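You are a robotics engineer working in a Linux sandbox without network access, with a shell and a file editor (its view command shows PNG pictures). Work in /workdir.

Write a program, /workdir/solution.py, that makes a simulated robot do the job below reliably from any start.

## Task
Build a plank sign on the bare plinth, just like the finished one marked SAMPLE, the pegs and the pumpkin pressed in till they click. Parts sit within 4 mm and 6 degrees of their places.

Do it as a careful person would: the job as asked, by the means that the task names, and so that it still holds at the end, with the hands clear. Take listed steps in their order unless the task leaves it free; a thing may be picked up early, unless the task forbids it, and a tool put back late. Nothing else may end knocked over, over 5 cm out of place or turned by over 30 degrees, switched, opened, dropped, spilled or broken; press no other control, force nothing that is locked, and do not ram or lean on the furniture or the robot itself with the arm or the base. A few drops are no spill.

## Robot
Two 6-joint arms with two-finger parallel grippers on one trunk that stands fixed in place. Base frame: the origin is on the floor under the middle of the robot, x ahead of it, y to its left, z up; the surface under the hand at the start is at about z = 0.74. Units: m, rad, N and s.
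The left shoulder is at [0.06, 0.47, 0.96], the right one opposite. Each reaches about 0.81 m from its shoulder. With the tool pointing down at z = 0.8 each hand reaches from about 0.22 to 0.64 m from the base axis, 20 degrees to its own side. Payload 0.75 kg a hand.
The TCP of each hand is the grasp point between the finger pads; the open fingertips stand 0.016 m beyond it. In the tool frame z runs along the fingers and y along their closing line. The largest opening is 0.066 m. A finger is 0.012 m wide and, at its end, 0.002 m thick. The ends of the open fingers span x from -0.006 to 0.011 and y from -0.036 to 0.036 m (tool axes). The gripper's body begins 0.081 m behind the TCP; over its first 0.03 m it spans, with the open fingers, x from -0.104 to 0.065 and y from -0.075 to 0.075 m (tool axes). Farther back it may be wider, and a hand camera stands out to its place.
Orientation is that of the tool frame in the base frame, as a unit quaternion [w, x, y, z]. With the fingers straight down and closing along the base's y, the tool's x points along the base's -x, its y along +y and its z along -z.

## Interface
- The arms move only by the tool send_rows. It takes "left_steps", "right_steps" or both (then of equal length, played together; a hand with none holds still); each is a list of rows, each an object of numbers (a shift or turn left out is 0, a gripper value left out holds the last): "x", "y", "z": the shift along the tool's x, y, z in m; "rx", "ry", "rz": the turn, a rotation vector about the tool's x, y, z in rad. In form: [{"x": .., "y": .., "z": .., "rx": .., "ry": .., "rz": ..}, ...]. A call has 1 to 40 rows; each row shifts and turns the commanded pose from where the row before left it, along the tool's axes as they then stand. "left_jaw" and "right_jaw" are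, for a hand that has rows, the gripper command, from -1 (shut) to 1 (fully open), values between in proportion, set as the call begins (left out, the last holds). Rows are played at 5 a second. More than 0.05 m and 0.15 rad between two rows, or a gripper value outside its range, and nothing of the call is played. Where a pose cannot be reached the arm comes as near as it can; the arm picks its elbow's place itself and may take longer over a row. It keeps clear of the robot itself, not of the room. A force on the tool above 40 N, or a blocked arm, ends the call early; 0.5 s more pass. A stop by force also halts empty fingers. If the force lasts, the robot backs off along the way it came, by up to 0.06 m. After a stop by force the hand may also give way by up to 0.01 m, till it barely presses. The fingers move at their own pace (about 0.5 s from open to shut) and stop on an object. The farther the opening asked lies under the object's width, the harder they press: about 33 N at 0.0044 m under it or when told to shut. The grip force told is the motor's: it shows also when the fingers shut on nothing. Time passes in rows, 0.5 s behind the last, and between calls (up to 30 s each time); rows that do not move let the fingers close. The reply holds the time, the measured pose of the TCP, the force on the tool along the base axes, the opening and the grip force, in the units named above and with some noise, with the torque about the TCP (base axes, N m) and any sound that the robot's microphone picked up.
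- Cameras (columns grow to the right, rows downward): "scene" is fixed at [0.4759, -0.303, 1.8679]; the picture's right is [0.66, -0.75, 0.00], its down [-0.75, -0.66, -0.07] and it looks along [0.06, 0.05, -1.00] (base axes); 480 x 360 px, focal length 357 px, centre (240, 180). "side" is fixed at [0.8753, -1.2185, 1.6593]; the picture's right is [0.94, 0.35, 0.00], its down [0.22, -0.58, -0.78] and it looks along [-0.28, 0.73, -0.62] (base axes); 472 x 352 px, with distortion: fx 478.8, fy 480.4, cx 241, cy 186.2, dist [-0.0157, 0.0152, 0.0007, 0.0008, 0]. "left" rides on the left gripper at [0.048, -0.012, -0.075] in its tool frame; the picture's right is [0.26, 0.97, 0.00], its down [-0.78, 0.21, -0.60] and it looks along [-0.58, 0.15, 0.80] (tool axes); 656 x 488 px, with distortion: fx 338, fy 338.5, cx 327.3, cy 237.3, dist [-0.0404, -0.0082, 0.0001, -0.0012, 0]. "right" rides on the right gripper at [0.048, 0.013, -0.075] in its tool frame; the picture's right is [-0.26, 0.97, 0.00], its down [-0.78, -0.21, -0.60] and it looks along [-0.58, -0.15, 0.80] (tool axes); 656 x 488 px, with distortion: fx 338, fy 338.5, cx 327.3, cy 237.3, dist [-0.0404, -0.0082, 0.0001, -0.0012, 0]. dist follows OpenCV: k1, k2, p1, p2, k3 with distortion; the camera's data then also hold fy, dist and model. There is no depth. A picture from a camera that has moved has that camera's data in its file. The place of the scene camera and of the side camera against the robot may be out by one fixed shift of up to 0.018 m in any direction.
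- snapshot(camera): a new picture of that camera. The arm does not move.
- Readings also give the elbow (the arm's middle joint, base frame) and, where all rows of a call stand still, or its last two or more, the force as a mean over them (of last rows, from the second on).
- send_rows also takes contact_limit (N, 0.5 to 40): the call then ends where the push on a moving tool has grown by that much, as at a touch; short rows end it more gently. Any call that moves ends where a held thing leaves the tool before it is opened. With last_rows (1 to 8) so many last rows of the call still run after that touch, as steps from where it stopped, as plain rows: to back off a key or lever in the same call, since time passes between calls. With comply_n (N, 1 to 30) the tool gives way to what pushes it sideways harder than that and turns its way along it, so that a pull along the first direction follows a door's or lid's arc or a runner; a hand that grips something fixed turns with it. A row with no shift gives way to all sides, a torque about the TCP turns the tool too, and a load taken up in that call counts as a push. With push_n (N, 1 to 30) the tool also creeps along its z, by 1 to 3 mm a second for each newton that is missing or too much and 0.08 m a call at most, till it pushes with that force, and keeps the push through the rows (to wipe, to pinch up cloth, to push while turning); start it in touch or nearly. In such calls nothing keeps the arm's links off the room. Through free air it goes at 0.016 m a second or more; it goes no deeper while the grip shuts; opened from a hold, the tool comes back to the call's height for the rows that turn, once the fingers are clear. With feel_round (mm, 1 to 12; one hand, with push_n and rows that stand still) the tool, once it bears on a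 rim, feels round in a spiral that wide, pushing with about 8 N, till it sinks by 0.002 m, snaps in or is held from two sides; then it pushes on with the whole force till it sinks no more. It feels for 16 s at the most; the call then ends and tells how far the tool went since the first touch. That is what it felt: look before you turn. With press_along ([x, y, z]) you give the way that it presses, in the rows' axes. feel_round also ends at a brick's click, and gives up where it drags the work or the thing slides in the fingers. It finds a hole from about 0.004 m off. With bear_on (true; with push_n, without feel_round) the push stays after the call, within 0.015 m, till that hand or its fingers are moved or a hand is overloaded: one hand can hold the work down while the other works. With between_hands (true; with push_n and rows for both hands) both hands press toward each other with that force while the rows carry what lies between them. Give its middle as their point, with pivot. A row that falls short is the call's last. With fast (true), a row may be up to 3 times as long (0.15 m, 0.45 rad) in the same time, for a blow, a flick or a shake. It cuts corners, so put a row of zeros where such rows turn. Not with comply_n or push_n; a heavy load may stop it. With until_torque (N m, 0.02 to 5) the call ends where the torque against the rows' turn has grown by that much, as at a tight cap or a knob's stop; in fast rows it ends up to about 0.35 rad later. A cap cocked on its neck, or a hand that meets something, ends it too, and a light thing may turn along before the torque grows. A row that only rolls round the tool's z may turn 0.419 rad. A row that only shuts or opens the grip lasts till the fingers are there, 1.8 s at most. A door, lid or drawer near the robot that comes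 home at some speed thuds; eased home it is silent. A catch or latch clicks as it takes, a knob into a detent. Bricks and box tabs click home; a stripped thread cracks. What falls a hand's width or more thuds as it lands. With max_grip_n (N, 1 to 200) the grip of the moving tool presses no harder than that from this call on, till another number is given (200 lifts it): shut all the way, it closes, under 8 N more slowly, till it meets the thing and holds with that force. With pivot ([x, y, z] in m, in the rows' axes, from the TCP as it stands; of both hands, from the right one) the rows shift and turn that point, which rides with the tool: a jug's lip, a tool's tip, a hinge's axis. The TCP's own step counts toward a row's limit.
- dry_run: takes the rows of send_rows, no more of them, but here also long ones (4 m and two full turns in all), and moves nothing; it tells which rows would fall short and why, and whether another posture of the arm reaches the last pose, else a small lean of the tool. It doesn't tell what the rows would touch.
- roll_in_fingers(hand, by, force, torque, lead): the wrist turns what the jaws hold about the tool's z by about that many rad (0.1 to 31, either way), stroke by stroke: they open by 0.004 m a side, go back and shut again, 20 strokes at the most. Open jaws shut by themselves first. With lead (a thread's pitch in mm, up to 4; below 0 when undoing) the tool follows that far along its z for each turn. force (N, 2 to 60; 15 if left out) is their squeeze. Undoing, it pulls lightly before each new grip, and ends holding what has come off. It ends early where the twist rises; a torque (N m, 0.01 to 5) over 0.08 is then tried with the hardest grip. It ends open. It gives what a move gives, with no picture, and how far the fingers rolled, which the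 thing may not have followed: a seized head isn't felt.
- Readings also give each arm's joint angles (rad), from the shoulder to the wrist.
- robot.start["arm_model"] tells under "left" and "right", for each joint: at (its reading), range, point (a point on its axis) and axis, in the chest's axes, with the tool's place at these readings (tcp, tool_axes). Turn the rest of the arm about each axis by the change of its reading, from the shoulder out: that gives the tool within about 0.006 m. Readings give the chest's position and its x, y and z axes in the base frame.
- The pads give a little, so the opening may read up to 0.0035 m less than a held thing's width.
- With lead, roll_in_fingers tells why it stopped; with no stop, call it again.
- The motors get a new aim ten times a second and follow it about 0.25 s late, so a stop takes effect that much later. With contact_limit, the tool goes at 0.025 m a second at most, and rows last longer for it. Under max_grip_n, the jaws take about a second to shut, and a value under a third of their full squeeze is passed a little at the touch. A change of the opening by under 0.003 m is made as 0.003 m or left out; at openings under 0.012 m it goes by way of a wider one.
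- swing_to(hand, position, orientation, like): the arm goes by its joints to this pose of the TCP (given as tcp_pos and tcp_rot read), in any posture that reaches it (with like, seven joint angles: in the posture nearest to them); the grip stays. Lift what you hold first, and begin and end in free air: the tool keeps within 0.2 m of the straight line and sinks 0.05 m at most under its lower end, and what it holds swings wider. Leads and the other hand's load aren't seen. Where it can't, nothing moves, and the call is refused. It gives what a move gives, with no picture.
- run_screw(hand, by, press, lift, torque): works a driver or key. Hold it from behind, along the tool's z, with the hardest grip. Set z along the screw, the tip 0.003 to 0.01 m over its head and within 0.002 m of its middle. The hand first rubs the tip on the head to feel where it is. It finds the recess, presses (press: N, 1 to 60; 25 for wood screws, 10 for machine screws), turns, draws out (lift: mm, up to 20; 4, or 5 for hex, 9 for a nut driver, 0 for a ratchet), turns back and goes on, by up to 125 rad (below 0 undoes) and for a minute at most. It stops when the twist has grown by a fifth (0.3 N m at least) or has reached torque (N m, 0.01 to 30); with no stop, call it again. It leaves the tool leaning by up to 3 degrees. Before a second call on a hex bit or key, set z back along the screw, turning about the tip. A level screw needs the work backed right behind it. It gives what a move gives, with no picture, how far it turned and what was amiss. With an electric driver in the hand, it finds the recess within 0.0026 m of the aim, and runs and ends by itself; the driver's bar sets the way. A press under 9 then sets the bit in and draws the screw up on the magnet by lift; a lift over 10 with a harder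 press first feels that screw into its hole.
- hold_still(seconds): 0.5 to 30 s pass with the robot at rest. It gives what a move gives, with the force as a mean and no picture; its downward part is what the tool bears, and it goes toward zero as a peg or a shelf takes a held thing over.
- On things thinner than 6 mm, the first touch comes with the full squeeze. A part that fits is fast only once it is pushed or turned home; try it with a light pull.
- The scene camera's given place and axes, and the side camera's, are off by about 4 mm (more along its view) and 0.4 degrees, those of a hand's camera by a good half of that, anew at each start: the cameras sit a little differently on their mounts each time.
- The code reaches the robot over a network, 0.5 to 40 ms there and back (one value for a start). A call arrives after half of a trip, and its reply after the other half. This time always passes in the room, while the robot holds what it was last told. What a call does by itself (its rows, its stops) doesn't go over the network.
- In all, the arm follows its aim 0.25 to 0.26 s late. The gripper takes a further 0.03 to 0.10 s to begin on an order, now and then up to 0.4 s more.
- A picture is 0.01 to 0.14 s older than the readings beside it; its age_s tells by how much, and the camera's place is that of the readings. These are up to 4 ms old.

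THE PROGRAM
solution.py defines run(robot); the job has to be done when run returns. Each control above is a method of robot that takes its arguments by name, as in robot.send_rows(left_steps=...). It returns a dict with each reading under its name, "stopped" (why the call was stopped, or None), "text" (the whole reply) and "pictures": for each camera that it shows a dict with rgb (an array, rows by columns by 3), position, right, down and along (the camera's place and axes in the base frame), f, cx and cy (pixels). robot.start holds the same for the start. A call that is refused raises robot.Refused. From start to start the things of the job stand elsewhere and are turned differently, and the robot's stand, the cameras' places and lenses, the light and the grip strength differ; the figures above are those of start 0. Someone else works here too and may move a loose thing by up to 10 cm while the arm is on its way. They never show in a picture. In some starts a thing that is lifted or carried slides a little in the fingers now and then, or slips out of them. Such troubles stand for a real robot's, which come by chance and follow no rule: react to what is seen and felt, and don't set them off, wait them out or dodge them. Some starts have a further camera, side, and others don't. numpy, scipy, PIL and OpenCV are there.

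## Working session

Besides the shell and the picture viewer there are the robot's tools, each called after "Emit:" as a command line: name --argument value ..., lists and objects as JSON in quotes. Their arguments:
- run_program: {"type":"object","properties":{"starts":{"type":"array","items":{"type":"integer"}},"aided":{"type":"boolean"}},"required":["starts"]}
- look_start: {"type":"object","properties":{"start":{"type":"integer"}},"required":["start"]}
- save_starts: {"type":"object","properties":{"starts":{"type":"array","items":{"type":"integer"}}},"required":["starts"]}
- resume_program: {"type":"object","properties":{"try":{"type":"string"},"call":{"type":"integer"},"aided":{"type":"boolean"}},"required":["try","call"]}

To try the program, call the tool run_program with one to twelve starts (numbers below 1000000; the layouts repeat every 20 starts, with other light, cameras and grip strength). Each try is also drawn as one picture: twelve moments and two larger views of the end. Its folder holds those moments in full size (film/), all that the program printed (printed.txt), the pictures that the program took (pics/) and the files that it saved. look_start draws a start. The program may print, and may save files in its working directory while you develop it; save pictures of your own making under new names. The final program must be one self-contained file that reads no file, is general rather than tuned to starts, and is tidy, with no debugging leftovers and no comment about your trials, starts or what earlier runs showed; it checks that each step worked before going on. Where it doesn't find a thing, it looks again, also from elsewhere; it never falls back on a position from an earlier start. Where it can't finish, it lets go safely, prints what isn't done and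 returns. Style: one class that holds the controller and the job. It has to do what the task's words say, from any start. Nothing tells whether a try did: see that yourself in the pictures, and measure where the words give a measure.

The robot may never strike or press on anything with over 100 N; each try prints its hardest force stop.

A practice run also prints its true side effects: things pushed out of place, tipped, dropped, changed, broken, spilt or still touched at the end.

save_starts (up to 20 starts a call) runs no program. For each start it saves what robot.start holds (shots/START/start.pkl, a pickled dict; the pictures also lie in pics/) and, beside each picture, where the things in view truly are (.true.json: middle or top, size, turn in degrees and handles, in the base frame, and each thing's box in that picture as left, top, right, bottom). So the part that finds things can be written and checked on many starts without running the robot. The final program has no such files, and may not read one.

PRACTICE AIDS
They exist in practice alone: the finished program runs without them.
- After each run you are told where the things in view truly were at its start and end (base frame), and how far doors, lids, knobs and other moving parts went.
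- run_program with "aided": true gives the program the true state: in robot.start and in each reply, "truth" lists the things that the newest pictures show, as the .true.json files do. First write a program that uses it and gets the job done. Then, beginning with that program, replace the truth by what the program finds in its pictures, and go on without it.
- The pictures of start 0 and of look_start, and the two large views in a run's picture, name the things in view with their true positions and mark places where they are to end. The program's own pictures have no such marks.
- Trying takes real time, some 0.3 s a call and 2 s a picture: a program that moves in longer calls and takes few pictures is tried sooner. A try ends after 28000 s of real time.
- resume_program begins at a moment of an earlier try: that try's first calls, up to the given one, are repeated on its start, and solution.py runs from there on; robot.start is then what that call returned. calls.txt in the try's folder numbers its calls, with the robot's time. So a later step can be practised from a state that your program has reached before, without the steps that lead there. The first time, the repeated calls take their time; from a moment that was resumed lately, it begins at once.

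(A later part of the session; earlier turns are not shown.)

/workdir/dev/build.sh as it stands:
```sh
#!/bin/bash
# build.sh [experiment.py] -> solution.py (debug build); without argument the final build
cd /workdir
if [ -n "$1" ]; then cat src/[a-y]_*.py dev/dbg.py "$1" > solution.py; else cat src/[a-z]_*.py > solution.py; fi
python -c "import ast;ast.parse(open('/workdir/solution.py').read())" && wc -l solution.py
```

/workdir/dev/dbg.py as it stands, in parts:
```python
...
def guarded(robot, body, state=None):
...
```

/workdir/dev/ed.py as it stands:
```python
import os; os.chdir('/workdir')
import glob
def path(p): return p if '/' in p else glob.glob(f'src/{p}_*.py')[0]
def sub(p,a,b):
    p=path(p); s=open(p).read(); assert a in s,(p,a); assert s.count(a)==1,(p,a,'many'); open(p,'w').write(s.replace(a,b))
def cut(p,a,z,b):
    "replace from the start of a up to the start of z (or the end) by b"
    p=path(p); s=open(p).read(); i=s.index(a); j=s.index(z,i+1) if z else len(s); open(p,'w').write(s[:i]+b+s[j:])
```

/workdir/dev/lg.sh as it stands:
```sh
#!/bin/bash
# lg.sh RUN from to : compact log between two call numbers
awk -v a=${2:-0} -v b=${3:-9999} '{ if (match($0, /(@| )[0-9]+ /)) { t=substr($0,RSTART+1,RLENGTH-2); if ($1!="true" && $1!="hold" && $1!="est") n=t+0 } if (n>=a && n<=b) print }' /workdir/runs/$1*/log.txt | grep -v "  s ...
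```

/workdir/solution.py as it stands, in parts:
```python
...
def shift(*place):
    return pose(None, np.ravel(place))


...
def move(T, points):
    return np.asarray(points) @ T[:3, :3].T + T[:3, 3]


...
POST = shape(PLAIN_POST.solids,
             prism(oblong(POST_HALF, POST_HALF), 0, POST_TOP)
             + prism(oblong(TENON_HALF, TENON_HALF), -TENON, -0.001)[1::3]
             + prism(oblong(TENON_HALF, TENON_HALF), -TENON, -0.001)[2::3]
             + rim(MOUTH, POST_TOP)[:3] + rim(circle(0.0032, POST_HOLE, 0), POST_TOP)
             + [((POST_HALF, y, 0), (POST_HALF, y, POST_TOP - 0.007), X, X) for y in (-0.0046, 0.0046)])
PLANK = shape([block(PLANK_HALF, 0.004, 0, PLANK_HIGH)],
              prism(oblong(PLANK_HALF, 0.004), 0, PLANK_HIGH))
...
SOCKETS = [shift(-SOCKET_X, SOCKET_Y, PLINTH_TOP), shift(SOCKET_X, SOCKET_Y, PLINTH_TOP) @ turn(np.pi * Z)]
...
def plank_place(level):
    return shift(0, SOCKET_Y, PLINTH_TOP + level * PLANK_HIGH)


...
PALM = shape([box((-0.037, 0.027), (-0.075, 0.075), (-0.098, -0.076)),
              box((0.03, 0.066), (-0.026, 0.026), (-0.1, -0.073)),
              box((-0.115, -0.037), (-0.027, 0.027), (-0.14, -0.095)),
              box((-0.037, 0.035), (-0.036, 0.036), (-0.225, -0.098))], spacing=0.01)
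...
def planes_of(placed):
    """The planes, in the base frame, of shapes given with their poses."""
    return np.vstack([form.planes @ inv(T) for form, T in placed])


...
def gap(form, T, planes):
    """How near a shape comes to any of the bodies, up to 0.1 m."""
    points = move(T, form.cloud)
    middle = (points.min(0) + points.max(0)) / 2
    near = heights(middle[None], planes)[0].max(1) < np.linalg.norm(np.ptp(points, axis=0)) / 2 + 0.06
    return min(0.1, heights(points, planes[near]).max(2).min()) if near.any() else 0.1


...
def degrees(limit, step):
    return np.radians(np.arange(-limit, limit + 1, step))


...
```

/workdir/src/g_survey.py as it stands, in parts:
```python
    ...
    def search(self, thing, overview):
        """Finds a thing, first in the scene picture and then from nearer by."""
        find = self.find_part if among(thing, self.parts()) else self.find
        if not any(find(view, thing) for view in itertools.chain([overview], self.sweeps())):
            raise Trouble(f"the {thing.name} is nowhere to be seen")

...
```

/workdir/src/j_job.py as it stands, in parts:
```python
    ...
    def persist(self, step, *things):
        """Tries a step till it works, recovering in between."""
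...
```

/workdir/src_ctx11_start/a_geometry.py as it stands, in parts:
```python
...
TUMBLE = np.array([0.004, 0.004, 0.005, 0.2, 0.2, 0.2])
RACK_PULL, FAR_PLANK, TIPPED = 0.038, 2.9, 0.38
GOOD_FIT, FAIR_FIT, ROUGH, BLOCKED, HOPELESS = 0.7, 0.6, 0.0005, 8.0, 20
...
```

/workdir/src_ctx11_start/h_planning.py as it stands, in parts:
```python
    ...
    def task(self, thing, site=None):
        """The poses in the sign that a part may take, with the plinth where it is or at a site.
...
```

```bash
cd /workdir && cat src/h_planning.py && sed -n 175,283p src/b_shapes.py
```

```text
    # ------------------------------------------------------------ planning

    def task(self, thing, site=None):
        """The poses in the sign that a part may take, with the plinth where it is or at a site.

        The part begins to go in from `rise` over its goal, and is let go `sink` over it at most.
        """
        site, rise, sink = self.where(self.plinth) if site is None else site, 0.012, 0
        if thing.name == "post":
            places, rise = [SOCKETS[[post is thing for post in self.posts].index(True)]], rise + TENON
        elif thing.name == "plank":
            level = [plank is thing for plank in self.planks].index(True)
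            places, depth = [plank_place(level)], POST_TOP - level * PLANK_HIGH
            rise, sink = depth + 0.016, max(0, depth - 0.05)
        elif thing.form is RAIL:
            places = [shift(0, SOCKET_Y, RAIL_Z) @ turn(np.pi * axis) for axis in (0 * X, X, Y, Z)]
        else:
            holes = [(x, SOCKET_Y, RAIL_Z + RAIL_HALF) for x in (-PEG_X, PEG_X)]
            holes = holes if thing.form is PEG else [(*PUMPKIN_AT, PLINTH_TOP)]
            places = [shift(hole - (thing.form.tip + thing.form.depth) * Z) @ turn(roll * Z)
                      for hole in holes for roll in degrees(180, 15)[1:]]
            rise, sink = rise + thing.form.depth + 0.02 * (thing.form is PUMPKIN), -0.001 - 0.002 * (thing.form is PUMPKIN)
        taken = [(inv(self.where(self.plinth)) @ self.where(other))[:3, 3]
                 for other in self.things if other.seated and other.form is thing.form and other is not thing]
        places = [T for T in places if all(np.linalg.norm(T[:3, 3] - at) > 0.02 for at in taken)]
        return Record(goals=site @ np.array(places), rise=rise, sink=sink, extra=0.0)

    def effort(self, hand, hold, poses, rise, sink=0):
        """How awkward it is to reach tool poses, to back off from them and to rise above them."""
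        at, backed, above = (strain(self.solve(hand, T)) for T in (
            shift(0, 0, sink) @ poses, shift(0, 0, sink) @ poses @ hold.back, shift(0, 0, rise) @ poses))
        return at + above / 2 + backed / 4

    def fits_in(self, hand, hold, T, rise, planes, own, spare=0.0):
        """Whether the hand has room to take or leave a thing at tool pose T, and to lift it."""
        everything = np.vstack([planes, own])
        checks = ((T, hold.gape, everything), (T @ hold.back, hold.gape, everything), (T, hold.width - 0.003, planes),
                  (shift(0, 0, rise / 2) @ T, hold.width, planes), (shift(0, 0, rise) @ T, hold.width, planes))
        return all(self.room(hand, self.solve(hand, U), near, opening, finger_planes=planes) > spare
                   for U, opening, near in checks)

    def lift_of(self, thing):
        if thing.name == "plank" and thing.parent is self.plinth:
            return TABLE + RAIL_Z + 0.01 - self.where(thing)[2, 3]
        return 0.055 if thing.form.pieces else 0.04

    def plan(self, thing, task, holds=None, start=None):
        """The best hand and grasp for moving a thing to one of a task's goals, or None."""
        start = self.where(thing) if start is None else start
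        planes, lift = self.obstacles(but=[thing]), self.lift_of(thing)
        whim = 0.4 * max(0, thing.tries - 1)
        options = [(hold.costs + self.effort(hand, hold, start @ hold.ways, lift) + self.rng.uniform(0, whim), hand, hold)
                   for hand, hold in itertools.product(HANDS, holds or thing.form.grasps)]
        best, own = Record(cost=HOPELESS), planes_of([(thing.form, start)])
        for takes, hand, hold in sorted(options, key=lambda option: option[0].min()):
            if takes.min() + np.min(task.extra) > best.cost - 0.1:
                break
            gives = self.giving(hand, hold, task)
            take = next((k for k in np.argsort(takes)[:12] if takes[k] + gives.min() < best.cost - 0.1
                         and self.fits_in(hand, hold, start @ hold.ways[k], lift, planes, own)), None)
            if take is not None:
                cost, goal = self.choose_goal(hand, thing, hold, task, planes, best.cost - takes[take])
                if goal is not None:
                    best = Record(cost=cost + takes[take], thing=thing, hand=hand, hold=hold, way=hold.ways[take],
                                  task=task, poses=[goal, shift(0, 0, task.rise) @ goal])
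        return best if best.cost < HOPELESS else None

    def giving(self, hand, hold, task):
        return task.extra + self.effort(hand, hold, task.goals @ hold.T, task.rise, task.sink)

    def choose_goal(self, hand, thing, hold, task, planes, limit=HOPELESS, spare=0.0):
        """The cost and the pose of the easiest goal at which a hand with this grasp has room.

        A round part may turn in the fingers, so the palm should have room to spare.
        """
        costs, best = self.giving(hand, hold, task), (np.inf, None)
        for k in np.argsort(costs)[:25]:
            T, cost = shift(0, 0, task.sink) @ task.goals[k], costs[k]
            if cost < limit and thing.form.pieces:
                cost += 2 * np.exp(-max(0, gap(PALM, T @ hold.T, planes)) / 0.012)
            if cost < limit and self.fits_in(hand, hold, T @ hold.T, task.rise - task.sink, planes,
                                             planes_of([(thing.form, T)]), spare):
                best, limit = (cost, task.goals[k]), cost - 0.1
        return best

    @staticmethod
    def clearance(placed, form, rest, states, table=1):
        """How far a thing that rests at each (x, y, yaw) is, seen from above, from all that is placed."""
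        def cell(points):
            return (points[..., :2] - MAP_CORNER) / CELL

        free = np.ones(MAP_SIZE, np.uint8) * table
        for other, T in placed:
            cv2.fillConvexPoly(free, cv2.convexHull(np.int32(cell(move(T, other.cloud)) + 0.5)), 0)
        distance = np.minimum(cv2.distanceTransform(free, cv2.DIST_L2, 5), 100) * np.float32(CELL)
        points = move(rest, form.cloud)[:, :2]
        points = points[np.unique(np.round(points / 0.02), axis=0, return_index=True)[1]]
        corners = move(rest, np.vstack([body.points for body in form.solids]))[:, :2]
        points = np.vstack([points, corners[ConvexHull(corners).vertices]]) @ (1, 1j)
        at = np.exp(1j * states[:, 2:]) * points + states[:, :1] + 1j * states[:, 1:2]
        return sample(distance, cell(np.stack([at.real, at.imag], -1))).min(1)

    def fixed(self):
        return self.placed([self.post_rack, self.plank_rack, self.sample]) + [(PLATFORM, np.eye(4))]

    def loose(self):
        return [thing for thing in self.present() if not thing.seated and thing.parent is None
                and not among(thing, (self.post_rack, self.plank_rack, self.sample, self.plinth))]

    def ease(self, things, places, sites):
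        """What it takes, obstacles apart, to bring each of some like parts to each place at each site."""
        chance = np.full((len(things), len(places), len(sites)), 1e-30)
        starts = np.array([self.where(thing) for thing in things])[:, None]
        for hand, hold in itertools.product(HANDS, things[0].form.grasps):
            takes = (hold.costs + self.effort(hand, hold, starts @ hold.ways, 0.04)).min(1)
            if takes.min() < 4:
                gives = 1.7 * strain(self.solve(hand, sites @ (np.array(places) @ hold.T)[:, None]))
                chance += np.exp(-(takes[:, None, None] + gives) / 0.3)
        return -0.3 * np.log(chance)

    def site_costs(self, states):
        """How ill each (x, y, yaw) of the plinth suits the building."""
        sites = np.array([flat(*state) for state in states])
        posts = self.ease(self.posts, [shift(0, 0, 0.03) @ T for T in SOCKETS], sites)
        planks = self.ease(self.planks, [shift(0, SOCKET_Y, RAIL_Z + 0.012)], sites)
        beside = self.clearance(self.placed(self.planks + self.posts), BOARD, np.eye(4), states)
        posts = np.minimum(posts[0, 0] + posts[1, 1], posts[0, 1] + posts[1, 0])
        tools = sites @ np.array([pointing((*PUMPKIN_AT, 0.043), heading, 0.8) for heading in (1.2, 1.6, 2.0)])[:, None]
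        front = np.min([strain(self.solve(hand, tools)) for hand in HANDS], 0)
        front += np.exp((0.24 - tools[..., 0, 3] + 0.13 * tools[..., 0, 2]) / 0.02)
        far = np.max([np.linalg.norm(states[:, :2] - arm.shoulder[:2, 3], axis=1) for arm in self.arms.values()], 0)
        return 0.4 * (posts + np.minimum(planks, 3.5).sum((0, 1)) / 2 + np.minimum(front.min(0), 3) / 1.5
                      + np.exp((0.085 - beside) / 0.02) + np.exp((far - 0.74) / 0.04))

    def plinth_way(self):
        """Poses that lead the plinth over the table to a good site, clear of racks and the sample."""
        T = self.where(self.plinth)
        axes = [now + step * np.arange(np.ceil((low - now) / step), np.floor((high - now) / step) + 1)
                for now, step, low, high in ((T[0, 3], 0.015, 0.23, 0.8), (T[1, 3], 0.015, -0.42, 0.42))]
        axes.append(yaw_of(T) + np.radians(7.5) * np.arange(-16, 17))
        grid = np.stack(np.meshgrid(*axes, indexing="ij"), -1)
        states = grid.reshape(-1, 3)
        first = np.linalg.norm(states - (*T[:2, 3], yaw_of(T)), axis=1).argmin()
        hard = self.clearance(self.fixed(), PLINTH, np.eye(4), states)
        toll = 1 + 6 * np.exp(-hard / 0.012) + np.where(hard < min(0.009, hard[first] - 0.002), 1e3, 0)
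        for thing in self.loose():
            toll += 0.6 * (self.clearance(self.placed([thing]), PLINTH, np.eye(4), states) < 0.02)
        index, moves, size = np.arange(len(states)).reshape(grid.shape[:3]), [], grid.shape[:3]
        for step in list(itertools.product((-1, 0, 1), repeat=3))[14:]:
            a, b = (index[tuple(slice(max(0, way * k), n + min(0, way * k)) for k, n in zip(step, size))].ravel()
                    for way in (1, -1))
            moves.append((a, b, np.linalg.norm(np.multiply(step, (0.015, 0.015, 0.022))) * (toll[a] + toll[b]) / 2))
        a, b, length = map(np.concatenate, zip(*moves))
        cost, before = dijkstra(csr_matrix((length, (a, b)), (len(states),) * 2), False, first, True)
        ends = np.flatnonzero((cost < 5) & (states[:, 0] < 0.52) & (np.abs(states[:, 1]) < 0.25) & (index.ravel() % 2 == 0))
        ends = np.r_[first, ends]
        cost = cost[ends] + self.site_costs(states[ends]) + 0.3 * np.exp(-hard[ends] / 0.012) + 0.25 * (ends != first)
        way = [ends[cost.argmin()]]
        while way[-1] != first:
            way.append(before[way[-1]])
        way = states[way[::-1]]
        way[1:-1] = (way[:-2] + way[1:-1] + way[2:]) / 3
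        return [flat(*state) for state in way]

    def plan_drag(self, way):
        """The hand and grasp that take the plinth farthest along its way, or None."""
        options, planes = [], self.obstacles(but=[self.plinth])
        for hand, hold in itertools.product(HANDS, PLINTH.grasps):
            whim = self.plinth.tries * (8 * (1 + hold.T[2, 2]) + self.rng.uniform())
            for T, cost in zip(hold.ways, hold.costs):
                efforts = self.effort(hand, hold, np.array(way) @ T, 0.0)
                count = np.argmin(np.r_[efforts < 4, False])
                if count > 1:
                    options.append((cost + whim + efforts[:count].max() / 2, count, hand, hold, T))

        def worth(option):
            return option[0] + 3 * (1 - option[1] / len(way)) + (option[1] < len(way))

        best = None
        for cost, count, hand, hold, T in sorted(options, key=worth)[:60]:
            if best and worth((cost, count)) >= worth(best):
                break
            if self.fits_in(hand, hold, way[0] @ T, 0.0, planes, planes_of([(PLINTH, way[0])])):
                clear = [self.room(hand, self.solve(hand, U @ T), planes, hold.gape) > 0.003 for U in way[:count]]
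                option = cost, np.argmin(clear + [False]), hand, hold, T
                if option[1] > 1 and (best is None or worth(option) < worth(best)):
                    best = option
        return best and Record(thing=self.plinth, poses=way[1:best[1]], hand=best[2], hold=best[3], way=best[4])

    def plan_rack(self):
        """A short pull on the plank rack, by one of its planks, if that brings a far plank within reach; or None."""
        rack, *racked = self.family(self.plank_rack)
        T = self.where(rack)
        steps = np.array([0 * X] + [far * turn(way * Z)[:3, 0] for way in degrees(180, 15) for far in (0.025, RACK_PULL)])
        starts = np.array([[shift(step) @ self.where(plank) for plank in racked] for step in steps])[:, :, None]
        costs = np.min([(hold.costs + self.effort(hand, hold, starts @ hold.ways, 0.04)).min(2)
                        for hand, hold in itertools.product(HANDS, PLANK.grasps)], 0).max(1)
        others = self.placed(self.present(but=[rack] + racked)) + [(PLATFORM, np.eye(4))]
        room = self.clearance(others, PLANK_RACK, np.eye(4), (*T[:2, 3], yaw_of(T)) + steps)
        best = np.where(room > min(0.01, room[0] - 0.002), costs, np.inf).argmin()
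        if costs[0] < FAR_PLANK or costs[best] > costs[0] - 0.4:
            return None
        plank = max(racked, key=lambda plank: self.middle(plank) @ steps[best])
        return self.plan(plank, Record(goals=shift(steps[best]) @ self.where(plank)[None], rise=0, sink=0, extra=0.0))

    def onward(self, thing, places, site):
        """What it would take to set a part in from each of some like places, with the plinth at a site."""
        costs, task, options = np.full(len(places), BLOCKED), self.task(thing, site), []
        planes = self.obstacles(but=self.loose() + [thing, self.plinth])
        for hand, hold in itertools.product(HANDS, thing.form.grasps):
            ways = [T for T in [hold.T, turn(np.pi * Z) @ hold.T][:1 + bool(thing.form.pieces)] if (places[0] @ T)[2, 2] < -0.6]
            give = self.giving(hand, hold, task).min() if ways else np.inf
            if give < 4:
                takes = hold.costs.min() + np.min([self.effort(hand, hold, places @ T, self.lift_of(thing)) for T in ways], 0)
                options.append((give, takes, hand, hold))
        for give, takes, hand, hold in sorted(options, key=lambda option: option[0] + option[1].min()):
            if (give + takes < np.minimum(costs, costs.min() + 2) - 0.3).any():
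                costs = np.minimum(costs, takes + self.choose_goal(hand, thing, hold, task, planes, 4)[0])
        return costs

    def parking(self, thing, way, rest=None, sink=0):
        """The task of laying a part at a free place, off the plinth's way, from where it can go into the sign."""
        rest = thing.form.rests[0] if rest is None else rest
        states = np.array(list(itertools.product(np.arange(0.24, 0.66, 0.03), np.arange(-0.66, 0.67, 0.03), degrees(180, 30)[1:])))
        others = self.placed([other for other in self.loose() if other is not thing]) + [(PLINTH, T) for T in way]
        room = self.clearance(self.fixed() + others, thing.form, rest, states, self.table)
        tall = self.clearance([(BOARD, way[-1])] + self.placed([post for post in self.posts if not post.seated]),
                              thing.form, rest, states)
        keep = np.argsort(-np.minimum(room / 0.022, tall / 0.06))[:max(100, np.sum((room > 0.022) & (tall > 0.06)))]
        places = np.array([flat(*state) @ rest for state in states[keep]])
        extra = self.onward(thing, places, way[-1]) + 2 * np.exp(-room[keep] / 0.025) + 4 * np.exp(-tall[keep] / 0.05)
        extra += np.linalg.norm(places[:, :2, 3] - self.where(thing)[:2, 3], axis=1)
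        twins = [np.eye(4)] + [turn(np.pi * X)] * (thing.form is RAIL)
        return Record(goals=np.vstack([places @ twin for twin in twins]), rise=0.04, sink=sink, extra=np.tile(extra, len(twins)))
def planes_of(placed):
    """The planes, in the base frame, of shapes given with their poses."""
    return np.vstack([form.planes @ inv(T) for form, T in placed])


def heights(points, planes):
    """How far each point lies over each plane of each body."""
    rows = np.float32(planes.reshape(-1, 4))
    return (np.float32(points) @ rows[:, :3].T + rows[:, 3]).reshape(len(points), -1, FACES)


def gap(form, T, planes):
    """How near a shape comes to any of the bodies, up to 0.1 m."""
    points = move(T, form.cloud)
    middle = (points.min(0) + points.max(0)) / 2
    near = heights(middle[None], planes)[0].max(1) < np.linalg.norm(np.ptp(points, axis=0)) / 2 + 0.06
    return min(0.1, heights(points, planes[near]).max(2).min()) if near.any() else 0.1


def grasp(point, closing, approach, tilt, depth, width, cost):
    """A tool pose that pinches a point, depth behind the fingertips, tilted about the closing line.

    Its ways are the tool poses, each with a cost, from which shutting the fingers leads to it.
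    """
    axes = turn(tilt * closing)[:3, :3] @ np.c_[np.cross(closing, approach), closing, approach]
    pinch = np.array([0.0035, 0, 0.016 - depth])
    T = pose(axes, point) @ shift(-pinch)
    return Record(T=T, pinch=pinch, width=width, gape=np.clip(width + SPARE, 0.028, OPENING),
                  ways=T[None], costs=np.array([cost]))


def degrees(limit, step):
    return np.radians(np.arange(-limit, limit + 1, step))


def grasps(form):
    """The ways to take hold of a thing, in its own frame."""
    both, found = (1, -1), []
    if form.pieces:
        for tilt, depth in itertools.product(degrees(140, 10), (0.0105, 0.008, 0.0055)):
            found.append(grasp(0.002 * abs(np.sin(tilt)) * Z, Y, -Z, tilt, depth, 2 * form.radius,
                               0.9 * abs(tilt) + 0.15 * (tilt < 0) + 1.25 - 120 * depth))
    elif form is POST:
        for closing, tilt, height in itertools.product((Y, -Y, X, -X), degrees(90, 15), (0.166, 0.125, 0.085)):
            found.append(grasp(height * Z, closing, -Z, tilt, 0.016, 2 * POST_HALF, 0.3 * abs(closing[0]) + 4 * height))
    elif form is PLANK:
        for side, tilt, x in itertools.product(both, degrees(30, 10), (0, -0.015, 0.015, -0.03, 0.03)):
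            found.append(grasp((x, 0, 0.026), side * Y, -Z, tilt, 0.01, 0.008, 1.5 * abs(tilt) + 20 * abs(x)))
    elif form is FACE_UP or form is FACE_DOWN:
        for side, tilt, x in itertools.product(both, degrees(50, 10), (0, -0.03, 0.03)):
            found.append(grasp((x, 0, PLANK_HIGH / 2), side * Z, -form.rests[0][2, :3], tilt,
                               (0.0012 - 0.0068 * abs(np.sin(tilt))) / np.cos(tilt), PLANK_HIGH, abs(tilt) + 10 * abs(x)))
    elif form is RAIL:
        for side, up, tilt, x in itertools.product(both, both, degrees(45, 15), (0, -0.03, 0.03, -0.08, 0.08)):
            for closing, approach, width in ((Y, Z, 0.032), (Z, Y, 0.016)):
                found.append(grasp((x, 0, 0), side * closing, up * approach, tilt, 0.0035 - 0.004 * abs(tilt), width,
                                   0.7 * abs(tilt) + 500 * x * x))
    elif form is PLINTH:
        for end, side, tilt in itertools.product(both, both, degrees(40, 10)):
            for closing, wall in ((end * X, 0.135 - SOCKET_X - SOCKET_HALF), (Y, 0.05 - SOCKET_Y - SOCKET_HALF)):
                point = np.array([end * SOCKET_X, SOCKET_Y, PLINTH_TOP - 0.002]) + closing * (SOCKET_HALF + wall / 2)
                point -= turn(tilt * side * closing)[:3, 2] * (0.007, 0.007, 0)
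                found.append(grasp(point, side * closing, -Z, tilt, 0.005 - 0.005 * abs(tilt), wall, 1.5 * abs(tilt)))
    skews = degrees(0 if form is POST else 32, 4)
    for hold in found:
        points = move(inv(hold.T), form.cloud)
        hold.back = shift(0, 0, min(-0.04, points[np.abs(points[:, 0]) < 0.025, 2].min() - 0.022))
        if form.pieces:
            hold.ways = np.array([turn(roll * Z) @ hold.T for roll in degrees(180, 10)[1:]])
        else:
            hold.ways = np.array([hold.T @ turn(skew * X, hold.pinch) for skew in skews])
            hold.costs = hold.costs + 4 * np.abs(skews)
    return found


def rough_grasps(form, T):
    """Ways to take a peg or the pumpkin at T from above, good enough to lay it down elsewhere.

    Where the fingers have to close along its shaft, they pass over that and take the head by its upper rim.
    """
    found, tilts = [], np.radians([-30, -15, 0, 15, 30, 40, 46, 50, 54])
    for heading, tilt in itertools.product(degrees(180, 10)[1:], tilts):
        axes = pointing(0 * Z, heading, tilt)[:3, :3]
        under, closing, approach = axes.T @ T[:3, :3]
        along = abs(closing[2])
        pinches = [(0 * Z, depth * form.radius / PEG.radius, 2 * form.radius, 3 * along ** 2 + 1.2 - 120 * depth)
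                   for depth in (0.009, 0.005, 0.001) if along < 0.83]
        if along > 0.88 and tilt > 0.5:
            pinches = [(-0.013 * under, 0.003, 2 * form.half_height + 0.001, 13 - 10 * along)]
        for point, depth, width, cost in pinches:
            found.append(grasp(point, closing, approach, 0, depth, width, cost + abs(tilt) / 2))
            found[-1].back = shift(axes[2] * (0.022 + 1.3 * form.radius))
    return found


def thumbs(form):
    """Ways to set both fingertips on the head of a standing peg or pumpkin, astride its stem."""
    found = []
    for tilt in degrees(50, 10):
        tip = np.array([0.00375 + 0.00675 * np.clip(5 * tilt, -1, 1), 0, 0.016])
        T = pointing((form.half_height + 0.003) * Z, 0, tilt) @ shift(-tip)
        found.append(Record(T=T, pinch=tip, width=0.012, gape=0.012, back=shift(0.04 * T[2, :3]), costs=np.array([abs(tilt)]),
                            ways=np.array([turn(roll * Z) @ T for roll in degrees(180, 10)[1:]])))
    return found


for graspable in (PEG, PUMPKIN, POST, PLANK, FACE_UP, FACE_DOWN, RAIL, PLINTH):
    graspable.grasps = grasps(graspable)
PLAIN_POST.grasps = POST.grasps
```

```bash
cd /workdir && cat > dev/x7.py <<'EOF'

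FILM = False
def body(b):
    b.persist(b.mount, b.rail)
def run(robot):
    guarded(robot, body, '/workdir/runs/052_start151/ck_350_mount_rail.pkl')
EOF
dev/build.sh dev/x7.py
```

```text
2593 solution.py
```

Emit:
resume_program --try "052_start151" --call 350 --aided true

```text
start 151: the program ran to its end; ended at 1079 s after 38 calls; force stops 0; side effects: none; picture: runs/053_start151/film.png
truly, at the start (base frame, m): bare sign plinth middle [0.493, -0.1, 0.753], turned 87.0 degrees; grooved post middle [0.616, -0.395, 0.856], turned -178.0 degrees; grooved post middle [0.62, -0.485, 0.856], turned -88.0 degrees; green plank middle [0.563, 0.179, 0.764], turned -98.0 degrees; orange plank middle [0.666, 0.164, 0.764], turned -98.0 degrees; white plank middle [0.46, 0.194, 0.764], turned -98.0 degrees; red plank middle [0.614, 0.171, 0.764], turned -98.0 degrees; yellow plank middle [0.511, 0.186, 0.764], turned -98.0 degrees; sign cap rail middle [0.34, 0.15, 0.748], turned 90.0 degrees; cream pumpkin peg middle [0.655, -0.181, 0.754], turned -57.0 degrees; cream pumpkin peg middle [0.404, -0.313, 0.754], turned -82.0 degrees; orange wooden pumpkin middle [0.377, -0.235, 0.762], turned -33.0 degrees; plank rack middle [0.563, 0.179, 0.746], turned -98.0 degrees
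truly, at the end (base frame, m): bare sign plinth middle [0.287, 0.033, 0.753], turned 85.0 degrees; grooved post middle [0.275, 0.135, 0.846], turned -95.0 degrees; grooved post middle [0.255, -0.065, 0.846], turned 84.0 degrees; green plank middle [0.265, 0.035, 0.784], turned 84.0 degrees; orange plank middle [0.266, 0.036, 0.82], turned 84.0 degrees; white plank middle [0.266, 0.035, 0.856], turned 84.0 degrees; red plank middle [0.265, 0.034, 0.892], turned 84.0 degrees; yellow plank middle [0.265, 0.036, 0.928], turned 84.0 degrees; sign cap rail middle [0.266, 0.035, 0.955], turned 84.0 degrees; cream pumpkin peg middle [0.655, -0.181, 0.754], turned -57.0 degrees; cream pumpkin peg middle [0.404, -0.313, 0.754], turned -82.0 degrees; orange wooden pumpkin middle [0.321, 0.115, 0.777], turned -124.0 degrees; plank rack middle [0.534, 0.194, 0.746], turned -99.0 degrees
['357:the rail is not where it should be']
calls 388 sim 1079 real 147 cpu 17
```

```bash
cd /workdir && for f in runs/0[2-5]*/log.txt; do grep -H -B4 "STOP\|thud" $f | grep "STOP\|thud\|hold" | cut -c1-170; done | head -40; cat src/f_moving.py
```

```text
runs/024_start26/log.txt:   STOP 15 stopped in row 6 (right hand): the force on the tool passed its limit at 40 N (the readings are from after the stop) (hand on the othe
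runs/035_start26/log.txt:   STOP 172 stopped in row 5 (left hand): the force on the tool passed its limit at 42 N (the readings are from after the stop); the commanded po
runs/037_start41/log.txt:   STOP 147 stopped in row 6 (left hand): the held thing left the tool; the commanded pose is now the measured one
runs/037_start49/log.txt:   STOP 271 stopped in row 4 (right hand): the force on the tool passed its limit at 40 N (the readings are from after the stop); the commanded p
runs/037_start49/log.txt:   STOP 276 stopped in row 3 (right hand): the force on the tool passed its limit at 44 N (the readings are from after the stop); the commanded p
runs/037_start49/log.txt:   STOP 281 stopped in row 4 (right hand): the force on the tool passed its limit at 40 N (the readings are from after the stop); the commanded p
runs/039_start32/log.txt:   HEARD 293 thud
runs/039_start61/log.txt:   STOP 170 stopped in row 11 (right hand): the force on the tool passed its limit at 40 N (the readings are from after the stop); the commanded 
runs/039_start61/log.txt:   STOP 299 stopped in row 6 (right hand): the force on the tool passed its limit at 41 N (the readings are from after the stop); the commanded p
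runs/039_start61/log.txt:   STOP 654 stopped in row 5 (right hand): the force on the tool passed its limit at 40 N (the readings are from after the stop); the commanded p
runs/039_start61/log.txt:   STOP 684 stopped in row 11 (right hand): the force on the tool passed its limit at 40 N (the readings are from after the stop); the commanded 
runs/039_start61/log.txt:   STOP 720 stopped in row 6 (right hand): the force on the tool passed its limit at 40 N (the readings are from after the stop); the commanded p
runs/040_start58/log.txt:   STOP 169 stopped in row 5 (left hand): the force on the tool passed its limit at 40 N (the readings are from after the stop); the commanded po
runs/044_start109/log.txt:   HEARD 179 thud
runs/045_start128/log.txt:   STOP 84 stopped in row 7 (right hand): the held thing left the tool; the commanded pose is now the measured one
runs/045_start128/log.txt:   STOP 96 stopped in row 7 (right hand): the held thing left the tool; the commanded pose is now the measured one
runs/045_start128/log.txt:   STOP 107 stopped in row 8 (right hand): the held thing left the tool; the commanded pose is now the measured one
runs/045_start128/log.txt:   STOP 118 stopped in row 12 (right hand): the held thing left the tool; the commanded pose is now the measured one
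runs/046_start128/log.txt:   STOP 87 stopped in row 5 (right hand): the held thing left the tool; the commanded pose is now the measured one
runs/047_start128/log.txt:   STOP 87 stopped in row 7 (right hand): the held thing left the tool; the commanded pose is now the measured one
runs/052_start140/log.txt:   HEARD 197 thud
runs/052_start143/log.txt:   HEARD 205 thud
runs/052_start152/log.txt:   HEARD 193 thud
runs/052_start155/log.txt:   HEARD 176 thud
runs/052_start155/log.txt:   HEARD 198 thud
    # ------------------------------------------------------------ moving

    def solve(self, hand, T):
        """The joint readings that bring the tool truly to T (one pose or many)."""
        arm = self.arms[hand]
        return angles(inv(arm.base.value) @ np.asarray(T) @ inv(arm.slack.value)) - arm.offsets.value

    def take_in(self, reply):
        self.reading = {**self.reading, **reply}
        self.sounds += re.findall("[a-z]+", str(reply.get("heard", "")))
        for hand, arm in self.arms.items():
            self.note(hand, self.read_tool(hand))
            arm.width = max(self.reading[hand + "_width"], 0.0)

    def send(self, hand, aims, jaw=None):
        """Plays joint aims as rows."""
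        arm = self.arms[hand]
        extra = {} if jaw is None else {hand + "_jaw": float(np.clip(2 * jaw / OPENING - 1, -1, 1))}
        aims = spaced([arm.sent, *np.clip(aims, *AIM_RANGE)], 1.2)
        for first in range(0, len(aims), 40):
            poses = [links(aim)[6] for aim in [arm.sent] + aims[first:first + 40]]
            rows = [dict(zip(("x", "y", "z", "rx", "ry", "rz"), untwist(inv(A) @ B).tolist()))
                    for A, B in zip(poses, poses[1:])]
            reply = self.robot.send_rows(**{hand + "_steps": rows}, **extra)
            self.take_in(reply)
            arm.sent = aims[first:first + 40][-1]
            if reply["stopped"]:
                arm.sent, arm.anchored = arm.q + friction(arm.q)[0], False
                raise Trouble(f"the {hand} arm was stopped: {reply['stopped']}")
            if arm.held and not self.grips(hand, arm.hold):
                raise Trouble(f"the {arm.held.name} has slipped")
            if "out of reach" in reply["text"]:
                self.anchor(hand)

    def follow(self, hand, path, pace=1.0, tremble=0, push=None):
        """Moves through joint postures, each joint's aim leading it by its friction.

        In a fine move the aims of the large joints tremble, which frees them of friction;
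        that fades out over so many last rows. A push is a force and its point in the tool.
        """
        arm, aims = self.arms[hand], []
        postures = spaced([arm.q] + list(path), pace)
        if push:
            postures += postures[-1:] * (3 - len(postures))
            for row, q in enumerate(postures):
                frames = self.frames(hand, q)
                torques = np.r_[push[0], np.cross(move(frames[6], push[1]), push[0])] @ screws(frames)
                postures[row] = q + torques / STIFFNESS * min(1, (row + 1) / 3)
        postures = [arm.q] * 2 + postures + postures[-1:] * max(tremble, 2)
        for row, (earlier, q) in enumerate(zip(postures, postures[2:]), 1):
            (sag, band), left = friction(q), len(postures) - 2 - row
            lead = np.clip((q - earlier) / (0.016 if tremble else 0.002), -1, 1)
            if tremble:
                lead[:3] += (1 - np.abs(lead[:3])) * np.sin(left * np.pi / 2) * (1.05 + 0.65 * min(1, left / tremble))
            aims.append(q + sag + arm.bias + lead * band)
        self.send(hand, aims)

    def line(self, hand, start, poses, step):
        """The postures that move the tool along straight lines through true poses."""
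        points = []
        for A, B in zip([start] + poses, poses):
            count = int((np.abs(untwist(inv(A) @ B)) / ([step] * 3 + [6 * step] * 3)).max()) + 1
            points += [between(A, B, (k + 1) / count) for k in range(count)]
        return self.solve(hand, points)

    def steer(self, hand, poses, step=0.012, tremble=4, push=None):
        path = self.line(hand, self.tool(hand), poses, step)
        if (path < LOWEST - 0.12).any() or (path > HIGHEST + 0.12).any():
            raise Trouble(f"a line is out of the {hand} arm's reach")
        self.follow(hand, path, tremble=tremble, push=push)

    def settle(self, hand, T, point=(0, 0, 0), within=0.0012, lever=0.04, tries=4, weights=(1, 1, 0.4)):
        """Moves to a pose and learns the joints' sag, till a point that rides with the tool is in place."""
        arm = self.arms[hand]
        for _ in range(tries):
            self.steer(hand, [T], 0.008, tremble=8)
            arm.bias = np.clip(arm.bias + arm.gain * (self.solve(hand, T) - arm.q), -0.025, 0.025)
            arm.gain, now = max(0.35, arm.gain / 2), self.tool(hand)
            error = np.r_[(move(T, point) - move(now, point)) * weights, untwist(T @ inv(now))[3:] * lever]
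            if np.linalg.norm(error) < within:
                break
        return np.linalg.norm(error)

    def jaws(self, hand, width):
        self.send(hand, [self.arms[hand].sent] * 2, jaw=width)

    def anchor(self, hand):
        """Tells the robot the pose it is to hold, so that later rows start from a known one."""
        arm = self.arms[hand]
        T, m = arm.shoulder @ links(arm.sent)[6], arm.sense
        x, y, z, w = Rotation.from_matrix(T[:3, :3]).as_quat().tolist()
        like = np.insert(arm.sent * (m, 1, 1, m, 1, m), 2, 0).tolist()
        self.take_in(self.robot.swing_to(hand=hand, position=T[:3, 3].tolist(), orientation=[w, x, y, z], like=like))
        arm.anchored = True

    # ------------------------------------------------------------ keeping clear

    def obstacles(self, but=(), arm=None):
        """The planes of the room, the things that no hand holds, and an arm with its load."""
        placed = self.placed([thing for thing in self.present(but) if thing.parent not in HANDS or thing.parent == arm])
        return planes_of([(ROOM, np.eye(4))] + placed + (self.limbs(arm) if arm else []))

    def room(self, hand, q, planes, width=None, load=None, finger_planes=None):
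        """The least spare distance of an arm at q, and of its load (shape, pose in the tool)."""
        limbs = self.limbs(hand, q, width)
        near = planes if finger_planes is None else finger_planes
        gaps = [gap(*limb, near) - 0.002 for limb in limbs[:2]]
        gaps += [gap(*limbs[2], planes) - 0.007, gap(*limbs[3], planes) - 0.012]
        return min(gaps + ([gap(load[0], limbs[2][1] @ load[1], near)] if load else []))

    def route(self, hand, goal, planes):
        """Postures that lead an arm to a goal well clear of all else, or None."""
        arm = self.arms[hand]
        load = arm.held and (arm.held.form, arm.held.value)
        ends = [(self.tool(hand, q)[:3, 3], self.room(hand, q, planes, load=load)) for q in (arm.q, goal)]

        def clear(a, b):
            postures = spaced([a, b], 0.4)
            for q in (postures[k] for k in self.rng.permutation(len(postures))):
                at = self.tool(hand, q)[:3, 3]
                need = min([0.02] + [spare + 0.1 * np.linalg.norm(at - end) - 0.005 for end, spare in ends])
                if self.room(hand, q, planes, load=load) < need:
                    return False
            return True

        def exits(q):
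            """Clear ways out of a posture, each a list that begins with it."""
            T = self.tool(hand, q)
            steps = [[]] + [[U] for U in self.solve(hand, [shift(0, 0, 0.07) @ T, T @ shift(0, 0, -0.06)])]
            steps = [way + [(way or [q])[0] - (0, by, 0, 0, 0, 0)] * (by > 0) for way in steps for by in (0, 0.2, 0.45)]
            return [[q] + way for way in steps
                    if np.isfinite(strain(np.array([q] + way)[1:])).all() and all(map(clear, [q] + way, way))]

        def length(path):
            return np.abs(np.diff(path, axis=0)).max(1).sum()

        if clear(arm.q, goal):
            return [goal]
        trees = exits(arm.q), exits(goal)
        pairs = itertools.product(*trees)
        for attempt in range(300):
            for out, back in sorted(pairs, key=lambda pair: length(pair[0] + pair[1][::-1]))[:100 if attempt == 0 else 5]:
                if clear(out[-1], back[-1]):
                    return out[1:] + back[::-1]
            side, pairs = attempt % 2, []
            way = trees[side][self.rng.integers(len(trees[side]))]
            q = way[-1] + (self.resting(hand) - way[-1]) * self.rng.uniform(0, 0.5) + self.rng.normal(0, 0.2, 6)
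            if np.isfinite(strain(q)) and clear(way[-1], q):
                trees[side].append(way + [q])
                pairs = [(way + [q], other)[::1 - 2 * side] for other in trees[1 - side]]
        return None

    def travel(self, hand, goal):
        """Goes through free air to a posture; the other arm makes way if it has to."""
        other, arm = OTHER[hand], self.arms[hand]
        if np.abs(goal - arm.q).max() < 0.005:
            return
        self.make_way(hand, [goal])
        path = self.route(hand, goal, self.obstacles(arm=other))
        if path is None and self.arms[other].held is None and not self.at_rest(other):
            self.rest(other)
            path = self.route(hand, goal, self.obstacles(arm=other))
        if path is None:
            raise Trouble(f"no clear way for the {hand} arm")
        arm.bias, arm.gain, arm.free_at = np.zeros(6), 0.9, 0
        self.follow(hand, path, pace=0.8 if arm.held else 1.0)

    def make_way(self, hand, postures):
        """Sends the other arm to rest if it is near any of these postures."""
        other, held = OTHER[hand], self.arms[hand].held
        planes = planes_of(self.limbs(other))
        near = min(self.room(hand, q, planes, load=held and (held.form, held.value)) for q in postures) < 0.02
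        if near and self.arms[other].held is None and not self.at_rest(other):
            self.rest(other)

    def resting(self, hand):
        side = np.sign(self.arms[hand].shoulder[1, 3])
        return angles(pointing((0.2, 0.12 * side, 0.15), 0.55 * side))

    def at_rest(self, hand):
        return np.abs(self.arms[hand].q - self.resting(hand)).max() < 0.1

    def rest(self, hand, first=True):
        if not self.at_rest(hand):
            path = self.route(hand, self.resting(hand), self.obstacles(arm=OTHER[hand]))
            if path is None and first:
                self.rest(OTHER[hand], first=False)
                path = self.route(hand, self.resting(hand), self.obstacles(arm=OTHER[hand]))
            if path is None:
                raise Trouble(f"no clear way to rest for the {hand} arm")
            self.follow(hand, path)
        if not self.arms[hand].anchored:
            self.anchor(hand)

    # ------------------------------------------------------------ choosing views

    def viewpoints(self, hand, target, distances):
        """Postures from which a hand's camera sees a point between its open fingers."""
        arm = self.arms[hand]
        bearing = np.arctan2(*(target - arm.shoulder[:3, 3])[1::-1])
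        ray = arm.camera[:3, :3] @ unit([0, -0.25, 1])
        poses = []
        for heading, tilt, roll in itertools.product(np.arange(-3, 4) * 0.5, (-0.3, 0, 0.3, 0.6, 0.9), (0, -1.2, 1.2, 2.4, -2.4)):
            T = pointing(target, bearing + heading, tilt, roll)
            poses += [T @ shift(-arm.camera[:3, 3] - distance * ray) for distance in distances]
        postures = self.solve(hand, poses)
        return postures[strain(postures) < 1]

    def drift(self, what, other, point=(0, 0, 0)):
        """How the unknowns move a point of a hand or thing against another thing."""
        T, J = self.locate(what)
        return (adjoint(shift(-move(T, point))) @ (J - self.locate(other)[1]))[:3]

    def scatter(self, drift):
        """How unsure such a point is."""
        return np.sqrt(np.linalg.eigvalsh(drift @ self.cov @ drift.T)[-1])

    def best_view(self, hand, things, target, distances, avoid=(), unlike=None, facing=None, drift=None):
        """The posture whose picture would tell most about these things, or about one drift; or None.

        It keeps off the postures that the other arm is about to take and off the
        line of sight of an earlier view, and may have to face a given side.
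        """
        arm, other = self.arms[hand], OTHER[hand]
        planes = self.obstacles(arm=other if self.arms[other].held else None)
        planes = np.vstack([planes] + [grown(planes_of(self.limbs(other, q, OPENING)), 0.012) for q in avoid])
        postures, options = self.viewpoints(hand, target, distances), []
        margin = 0.018 + min(0.04, 2 * self.scatter(self.drift(hand, self.plinth)))
        for q in [arm.q] + list(postures[self.rng.permutation(len(postures))]):
            view = Record(camera=hand, lens=self.lenses[hand], q=q, width=OPENING)
            sight = unit(target - self.eye(view)[0][:3, 3])
            if unlike is not None and sight @ unit(target - self.eye(unlike)[0][:3, 3]) > 0.85:
                continue
            if facing is not None and sight @ facing > -0.45 or self.room(hand, q, planes, OPENING) < margin:
                continue
            marks = self.outline(view, things, spacing=10)
            if marks is not None:
                gain = np.eye(len(self.cov)) + weighed(marks, marks.weight) @ marks.across @ self.cov
                worth = np.linalg.slogdet(gain)[1] + 2 * np.log(len(marks.pixels))
                if drift is not None:
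                    worth = worth / 4 - 4 * np.log(np.trace(drift @ self.cov @ np.linalg.solve(gain, drift.T)))
                options.append((worth - 0.7 * np.abs(q - arm.q).max() - 0.5 * (q is not arm.q), q))
            if len(options) >= (50 if drift is None else 110):
                break
        return max(options, key=lambda option: option[0], default=(0, None))[1]

    def look(self, hand, things, target, distances=(0.17, 0.23, 0.3), **wishes):
        """Takes a picture from the best viewpoint and studies it."""
        q = self.best_view(hand, things, target, distances, **wishes)
        return None if q is None else self.look_from(hand, q)

    def look_from(self, hand, q, gape=OPENING):
        """Goes to a posture and studies its picture, with the fingers wide open if there is room for that."""
        arm, roomy = self.arms[hand], self.room(hand, q, self.obstacles(), OPENING) > 0.006
        if not arm.held and not roomy and arm.width > gape + 0.004:
            self.jaws(hand, gape)
        self.travel(hand, q)
        if not arm.held and roomy and arm.width < OPENING - 0.004:
            self.jaws(hand, OPENING)
        return self.study(self.snap(hand))
```

```bash
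cd /workdir && for r in 052_start140:197 052_start143:205 052_start152:193 052_start155:176 052_start155:198; do n=${r#*:}; echo $r; dev/lg.sh ${r%:*} $((n-25)) $((n+1)) | grep "hold\|guide\|HEARD\|release\|mount" | tail -7| cut -c1-130; done; grep -c "HEARD" runs/045*/log.txt | tr '\n' ' '
```

```text
052_start140:197
> mount plank @175 t=502
 hold left cost 1.2 at [0 0 26] z [-0.34 0 -0.94] y [0 -1 0] skew 0
 guide 187 f 0 miss [1.3 -0.1 -4 ] rot [-0 -0.3 0 ] w 6.8
 guide 195 f 0 miss [-0.3 0 0.1] rot [0.1 0.1 -0.1] w 6.8
 guide 196 f 0 miss [-0.9 0.2 2.1] rot [0.2 0.4 -0.1] w 6.8
> release plank plinth @196 t=567
 HEARD 197 thud
052_start143:205
> mount plank @185 t=526
 hold left cost 1.2 at [0 0 26] z [0.34 0 -0.94] y [0 1 0] skew 0
 guide 195 f 0 miss [-0.9 -1.5 0.3] rot [-0.1 -0 -0.1] w 7.0
 guide 203 f 0 miss [-0.4 -0.5 0.9] rot [-0.1 0 -0.1] w 7.0
 guide 204 f 0 miss [-1.2 0.1 -1.2] rot [-0 0.2 0 ] w 7.0
> release plank plinth @204 t=583
 HEARD 205 thud
052_start152:193
> mount plank @171 t=522
 hold right cost 2.1 at [30 0 26] z [-0.5 0 -0.87] y [0 1 0] skew 0
 guide 185 f 0 miss [-1.9 1.9 0.5] rot [-0.3 -0.3 -0.3] w 6.6
 guide 191 f 0 miss [-0.1 1.3 0.6] rot [0 0 -0.1] w 6.6
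 guide 192 f 0 miss [-0.4 0.2 0.5] rot [-0.1 0.1 -0.1] w 6.6
> release plank plinth @192 t=584
 HEARD 193 thud
052_start155:176
> mount plank @156 t=472
 hold left cost 2.1 at [-15 0 26] z [0.5 0 -0.87] y [0 1 0] skew 0
 guide 166 f 0 miss [-1.2 -0.2 7.9] rot [-0.2 -0.5 0.2] w 6.8
 guide 174 f 0 miss [-0.9 0.5 1.6] rot [0 0.1 0 ] w 6.8
 guide 175 f 0 miss [-0.1 0.2 1.1] rot [-0.1 0 -0 ] w 6.8
> release plank plinth @175 t=531
 HEARD 176 thud
052_start155:198
> mount plank @178 t=534
 hold left cost 2.0 at [-15 0 26] z [0.5 0 -0.87] y [0 1 0] skew 0
 guide 189 f 0 miss [-1.2 -1.7 -2.8] rot [-0.1 0.4 -0.1] w 6.8
 guide 196 f 0 miss [0.2 0.8 2.7] rot [-0 -0.1 -0.1] w 6.8
 guide 197 f 0 miss [0.4 0.9 2.9] rot [-0.2 -0.3 -0 ] w 6.8
> release plank plinth @197 t=591
 HEARD 198 thud
runs/045_start121/log.txt:3 runs/045_start124/log.txt:3 runs/045_start125/log.txt:3 runs/045_start126/log.txt:3 runs/045_start128/log.txt:1 runs/045_start130/log.txt:3 runs/045_start133/log.txt:3 runs/045_start134/log.txt:3 runs/045_start135/log.txt:2 runs/045_start136/log.txt:2 runs/045_start138/log.txt:3 runs/045_start139/log.txt:3 
```

```bash
cd /workdir && dev/build.sh >/dev/null && cat > /tmp/t1.py <<'EOF'
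import sys; sys.path.insert(0,'/workdir')
from solution import *
np.set_printoptions(precision=3,suppress=True)
planes=planes_of([(POST,T) for T in SOCKETS])
print([b.points.min(0).round(3).tolist()+b.points.max(0).round(3).tolist() for b in PALM.solids])
for h in PLANK.grasps:
    if h.T[1,1]<0: continue
    tilt=np.degrees(np.arctan2(h.T[0,2],-h.T[2,2])); x=move(h.T,h.pinch)[0]
    low=0.156
    for z in np.arange(0.156,-0.001,-0.003):
        if gap(PALM,shift(0,0,z)@plank_place(0)@h.T,planes)<0.007: break
        low=z
    print('%4.0f %4.0f: %3.0f'%(tilt,x*1e3,low*1e3),end=' | ' if x<0.029 else '\n')
EOF
python /tmp/t1.py
```

```text
[[-0.037, -0.075, -0.098, 0.027, 0.075, -0.076], [0.03, -0.026, -0.1, 0.066, 0.026, -0.073], [-0.115, -0.027, -0.14, -0.037, 0.027, -0.095], [-0.037, -0.036, -0.225, 0.035, 0.036, -0.098]]
  30    0: 126 |   30  -15: 126 |   30   15: 120 |   30  -30: 123 |   30   30:  30
  20    0: 111 |   20  -15: 111 |   20   15:  33 |   20  -30: 111 |   20   30:  36
  10    0:  45 |   10  -15:  96 |   10   15:  48 |   10  -30:  96 |   10   30:  51
   0    0:  63 |    0  -15:  63 |    0   15:  63 |    0  -30:  84 |    0   30:  63
 -10    0:  81 |  -10  -15:  84 |  -10   15:  78 |  -10  -30:  84 |  -10   30:  90
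 -20    0:  99 |  -20  -15: 105 |  -20   15:  93 |  -20  -30: 108 |  -20   30:  99
 -30    0: 114 |  -30  -15: 120 |  -30   15: 111 |  -30  -30: 132 |  -30   30: 111
```

```bash
cd /workdir && cat > dev/e_.py <<'EOF'
from ed import *
sub('h', """        A round part may turn in the fingers, so the palm should have room to spare.
""", """        A round part may turn in the fingers, so the palm should have room to spare;
        a plank should not be left to slide far down its grooves.
""")
sub('h', """                cost += 2 * np.exp(-max(0, gap(PALM, T @ hold.T, planes)) / 0.012)
""", """                cost += 2 * np.exp(-max(0, gap(PALM, T @ hold.T, planes)) / 0.012)
            elif cost < limit and task.sink > FAR_SLIDE:
                cost += 0.5 * (gap(PALM, shift(0, 0, FAR_SLIDE) @ task.goals[k] @ hold.T, planes) < 0.007)
""")
sub('a', "RACK_PULL, FAR_PLANK, TIPPED = 0.038, 2.9, 0.38", "RACK_PULL, FAR_PLANK, FAR_SLIDE, TIPPED = 0.038, 2.9, 0.075, 0.38")
EOF
cd dev && python e_.py; cd ..; grep -H "^!!.*\(slipped\|left the tool\|keep still\)" runs/0[3-5]*/log.txt | cut -c1-190; grep -h "watch" runs/045*/log.txt runs/052*/log.txt | python -c "
import sys,re,numpy as np
r=[]
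for l in sys.stdin:
    m=re.search(r'in hand \[(.*?)\] mm \[(.*?)\] deg',l)
    r.append([*map(float,m.group(1).split()),*map(float,m.group(2).split())])
r=np.array(r); a=np.linalg.norm(r[:,:3],axis=1); b=np.linalg.norm(r[:,3:],axis=1)
print(len(r),np.percentile(a,[50,90,97,100]).round(1),np.percentile(b,[50,90,97,100]).round(1))"
```

```text
runs/035_start26/log.txt:!! 332 the plank doesn't keep still in the hand @ mount>mount>seat_plank>line_up
runs/037_start41/log.txt:!! 147 the left arm was stopped: stopped in row 6 (left hand): the held thing left the tool; the commanded pose is now the measured one @ mount>mount>fetch>pick>stee
runs/039_start32/log.txt:!! 293 the pumpkin has slipped @ mount>mount>need>confirm>look>look_from>jaws>jaws>send
runs/039_start61/log.txt:!! 474 the plank doesn't keep still in the hand @ mount>mount>seat_plank>line_up
runs/045_start121/log.txt:!! 269 the plank doesn't keep still in the hand @ mount>mount>seat_plank>line_up
runs/045_start121/log.txt:!! 275 the plank doesn't keep still in the hand @ mount>mount>seat_plank>line_up
runs/045_start128/log.txt:!! 84 the right arm was stopped: stopped in row 7 (right hand): the held thing left the tool; the commanded pose is now the measured one @ draw_near>drag>steer>foll
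runs/045_start128/log.txt:!! 96 the right arm was stopped: stopped in row 7 (right hand): the held thing left the tool; the commanded pose is now the measured one @ draw_near>drag>steer>foll
runs/045_start128/log.txt:!! 107 the right arm was stopped: stopped in row 8 (right hand): the held thing left the tool; the commanded pose is now the measured one @ draw_near>drag>steer>fol
runs/045_start128/log.txt:!! 118 the right arm was stopped: stopped in row 12 (right hand): the held thing left the tool; the commanded pose is now the measured one @ draw_near>drag>steer>fo
runs/046_start128/log.txt:!! 87 the right arm was stopped: stopped in row 5 (right hand): the held thing left the tool; the commanded pose is now the measured one @ <lambda>>steer>follow>sen
runs/052_start151/log.txt:!! 297 the plank doesn't keep still in the hand @ mount>mount>seat_plank>line_upTraceback (most recent call last):
  File "<string>", line 6, in <module>
    r.append([*map(float,m.group(1).split()),*map(float,m.group(2).split())])
                         ^^^^^^^
AttributeError: 'NoneType' object has no attribute 'group'
```

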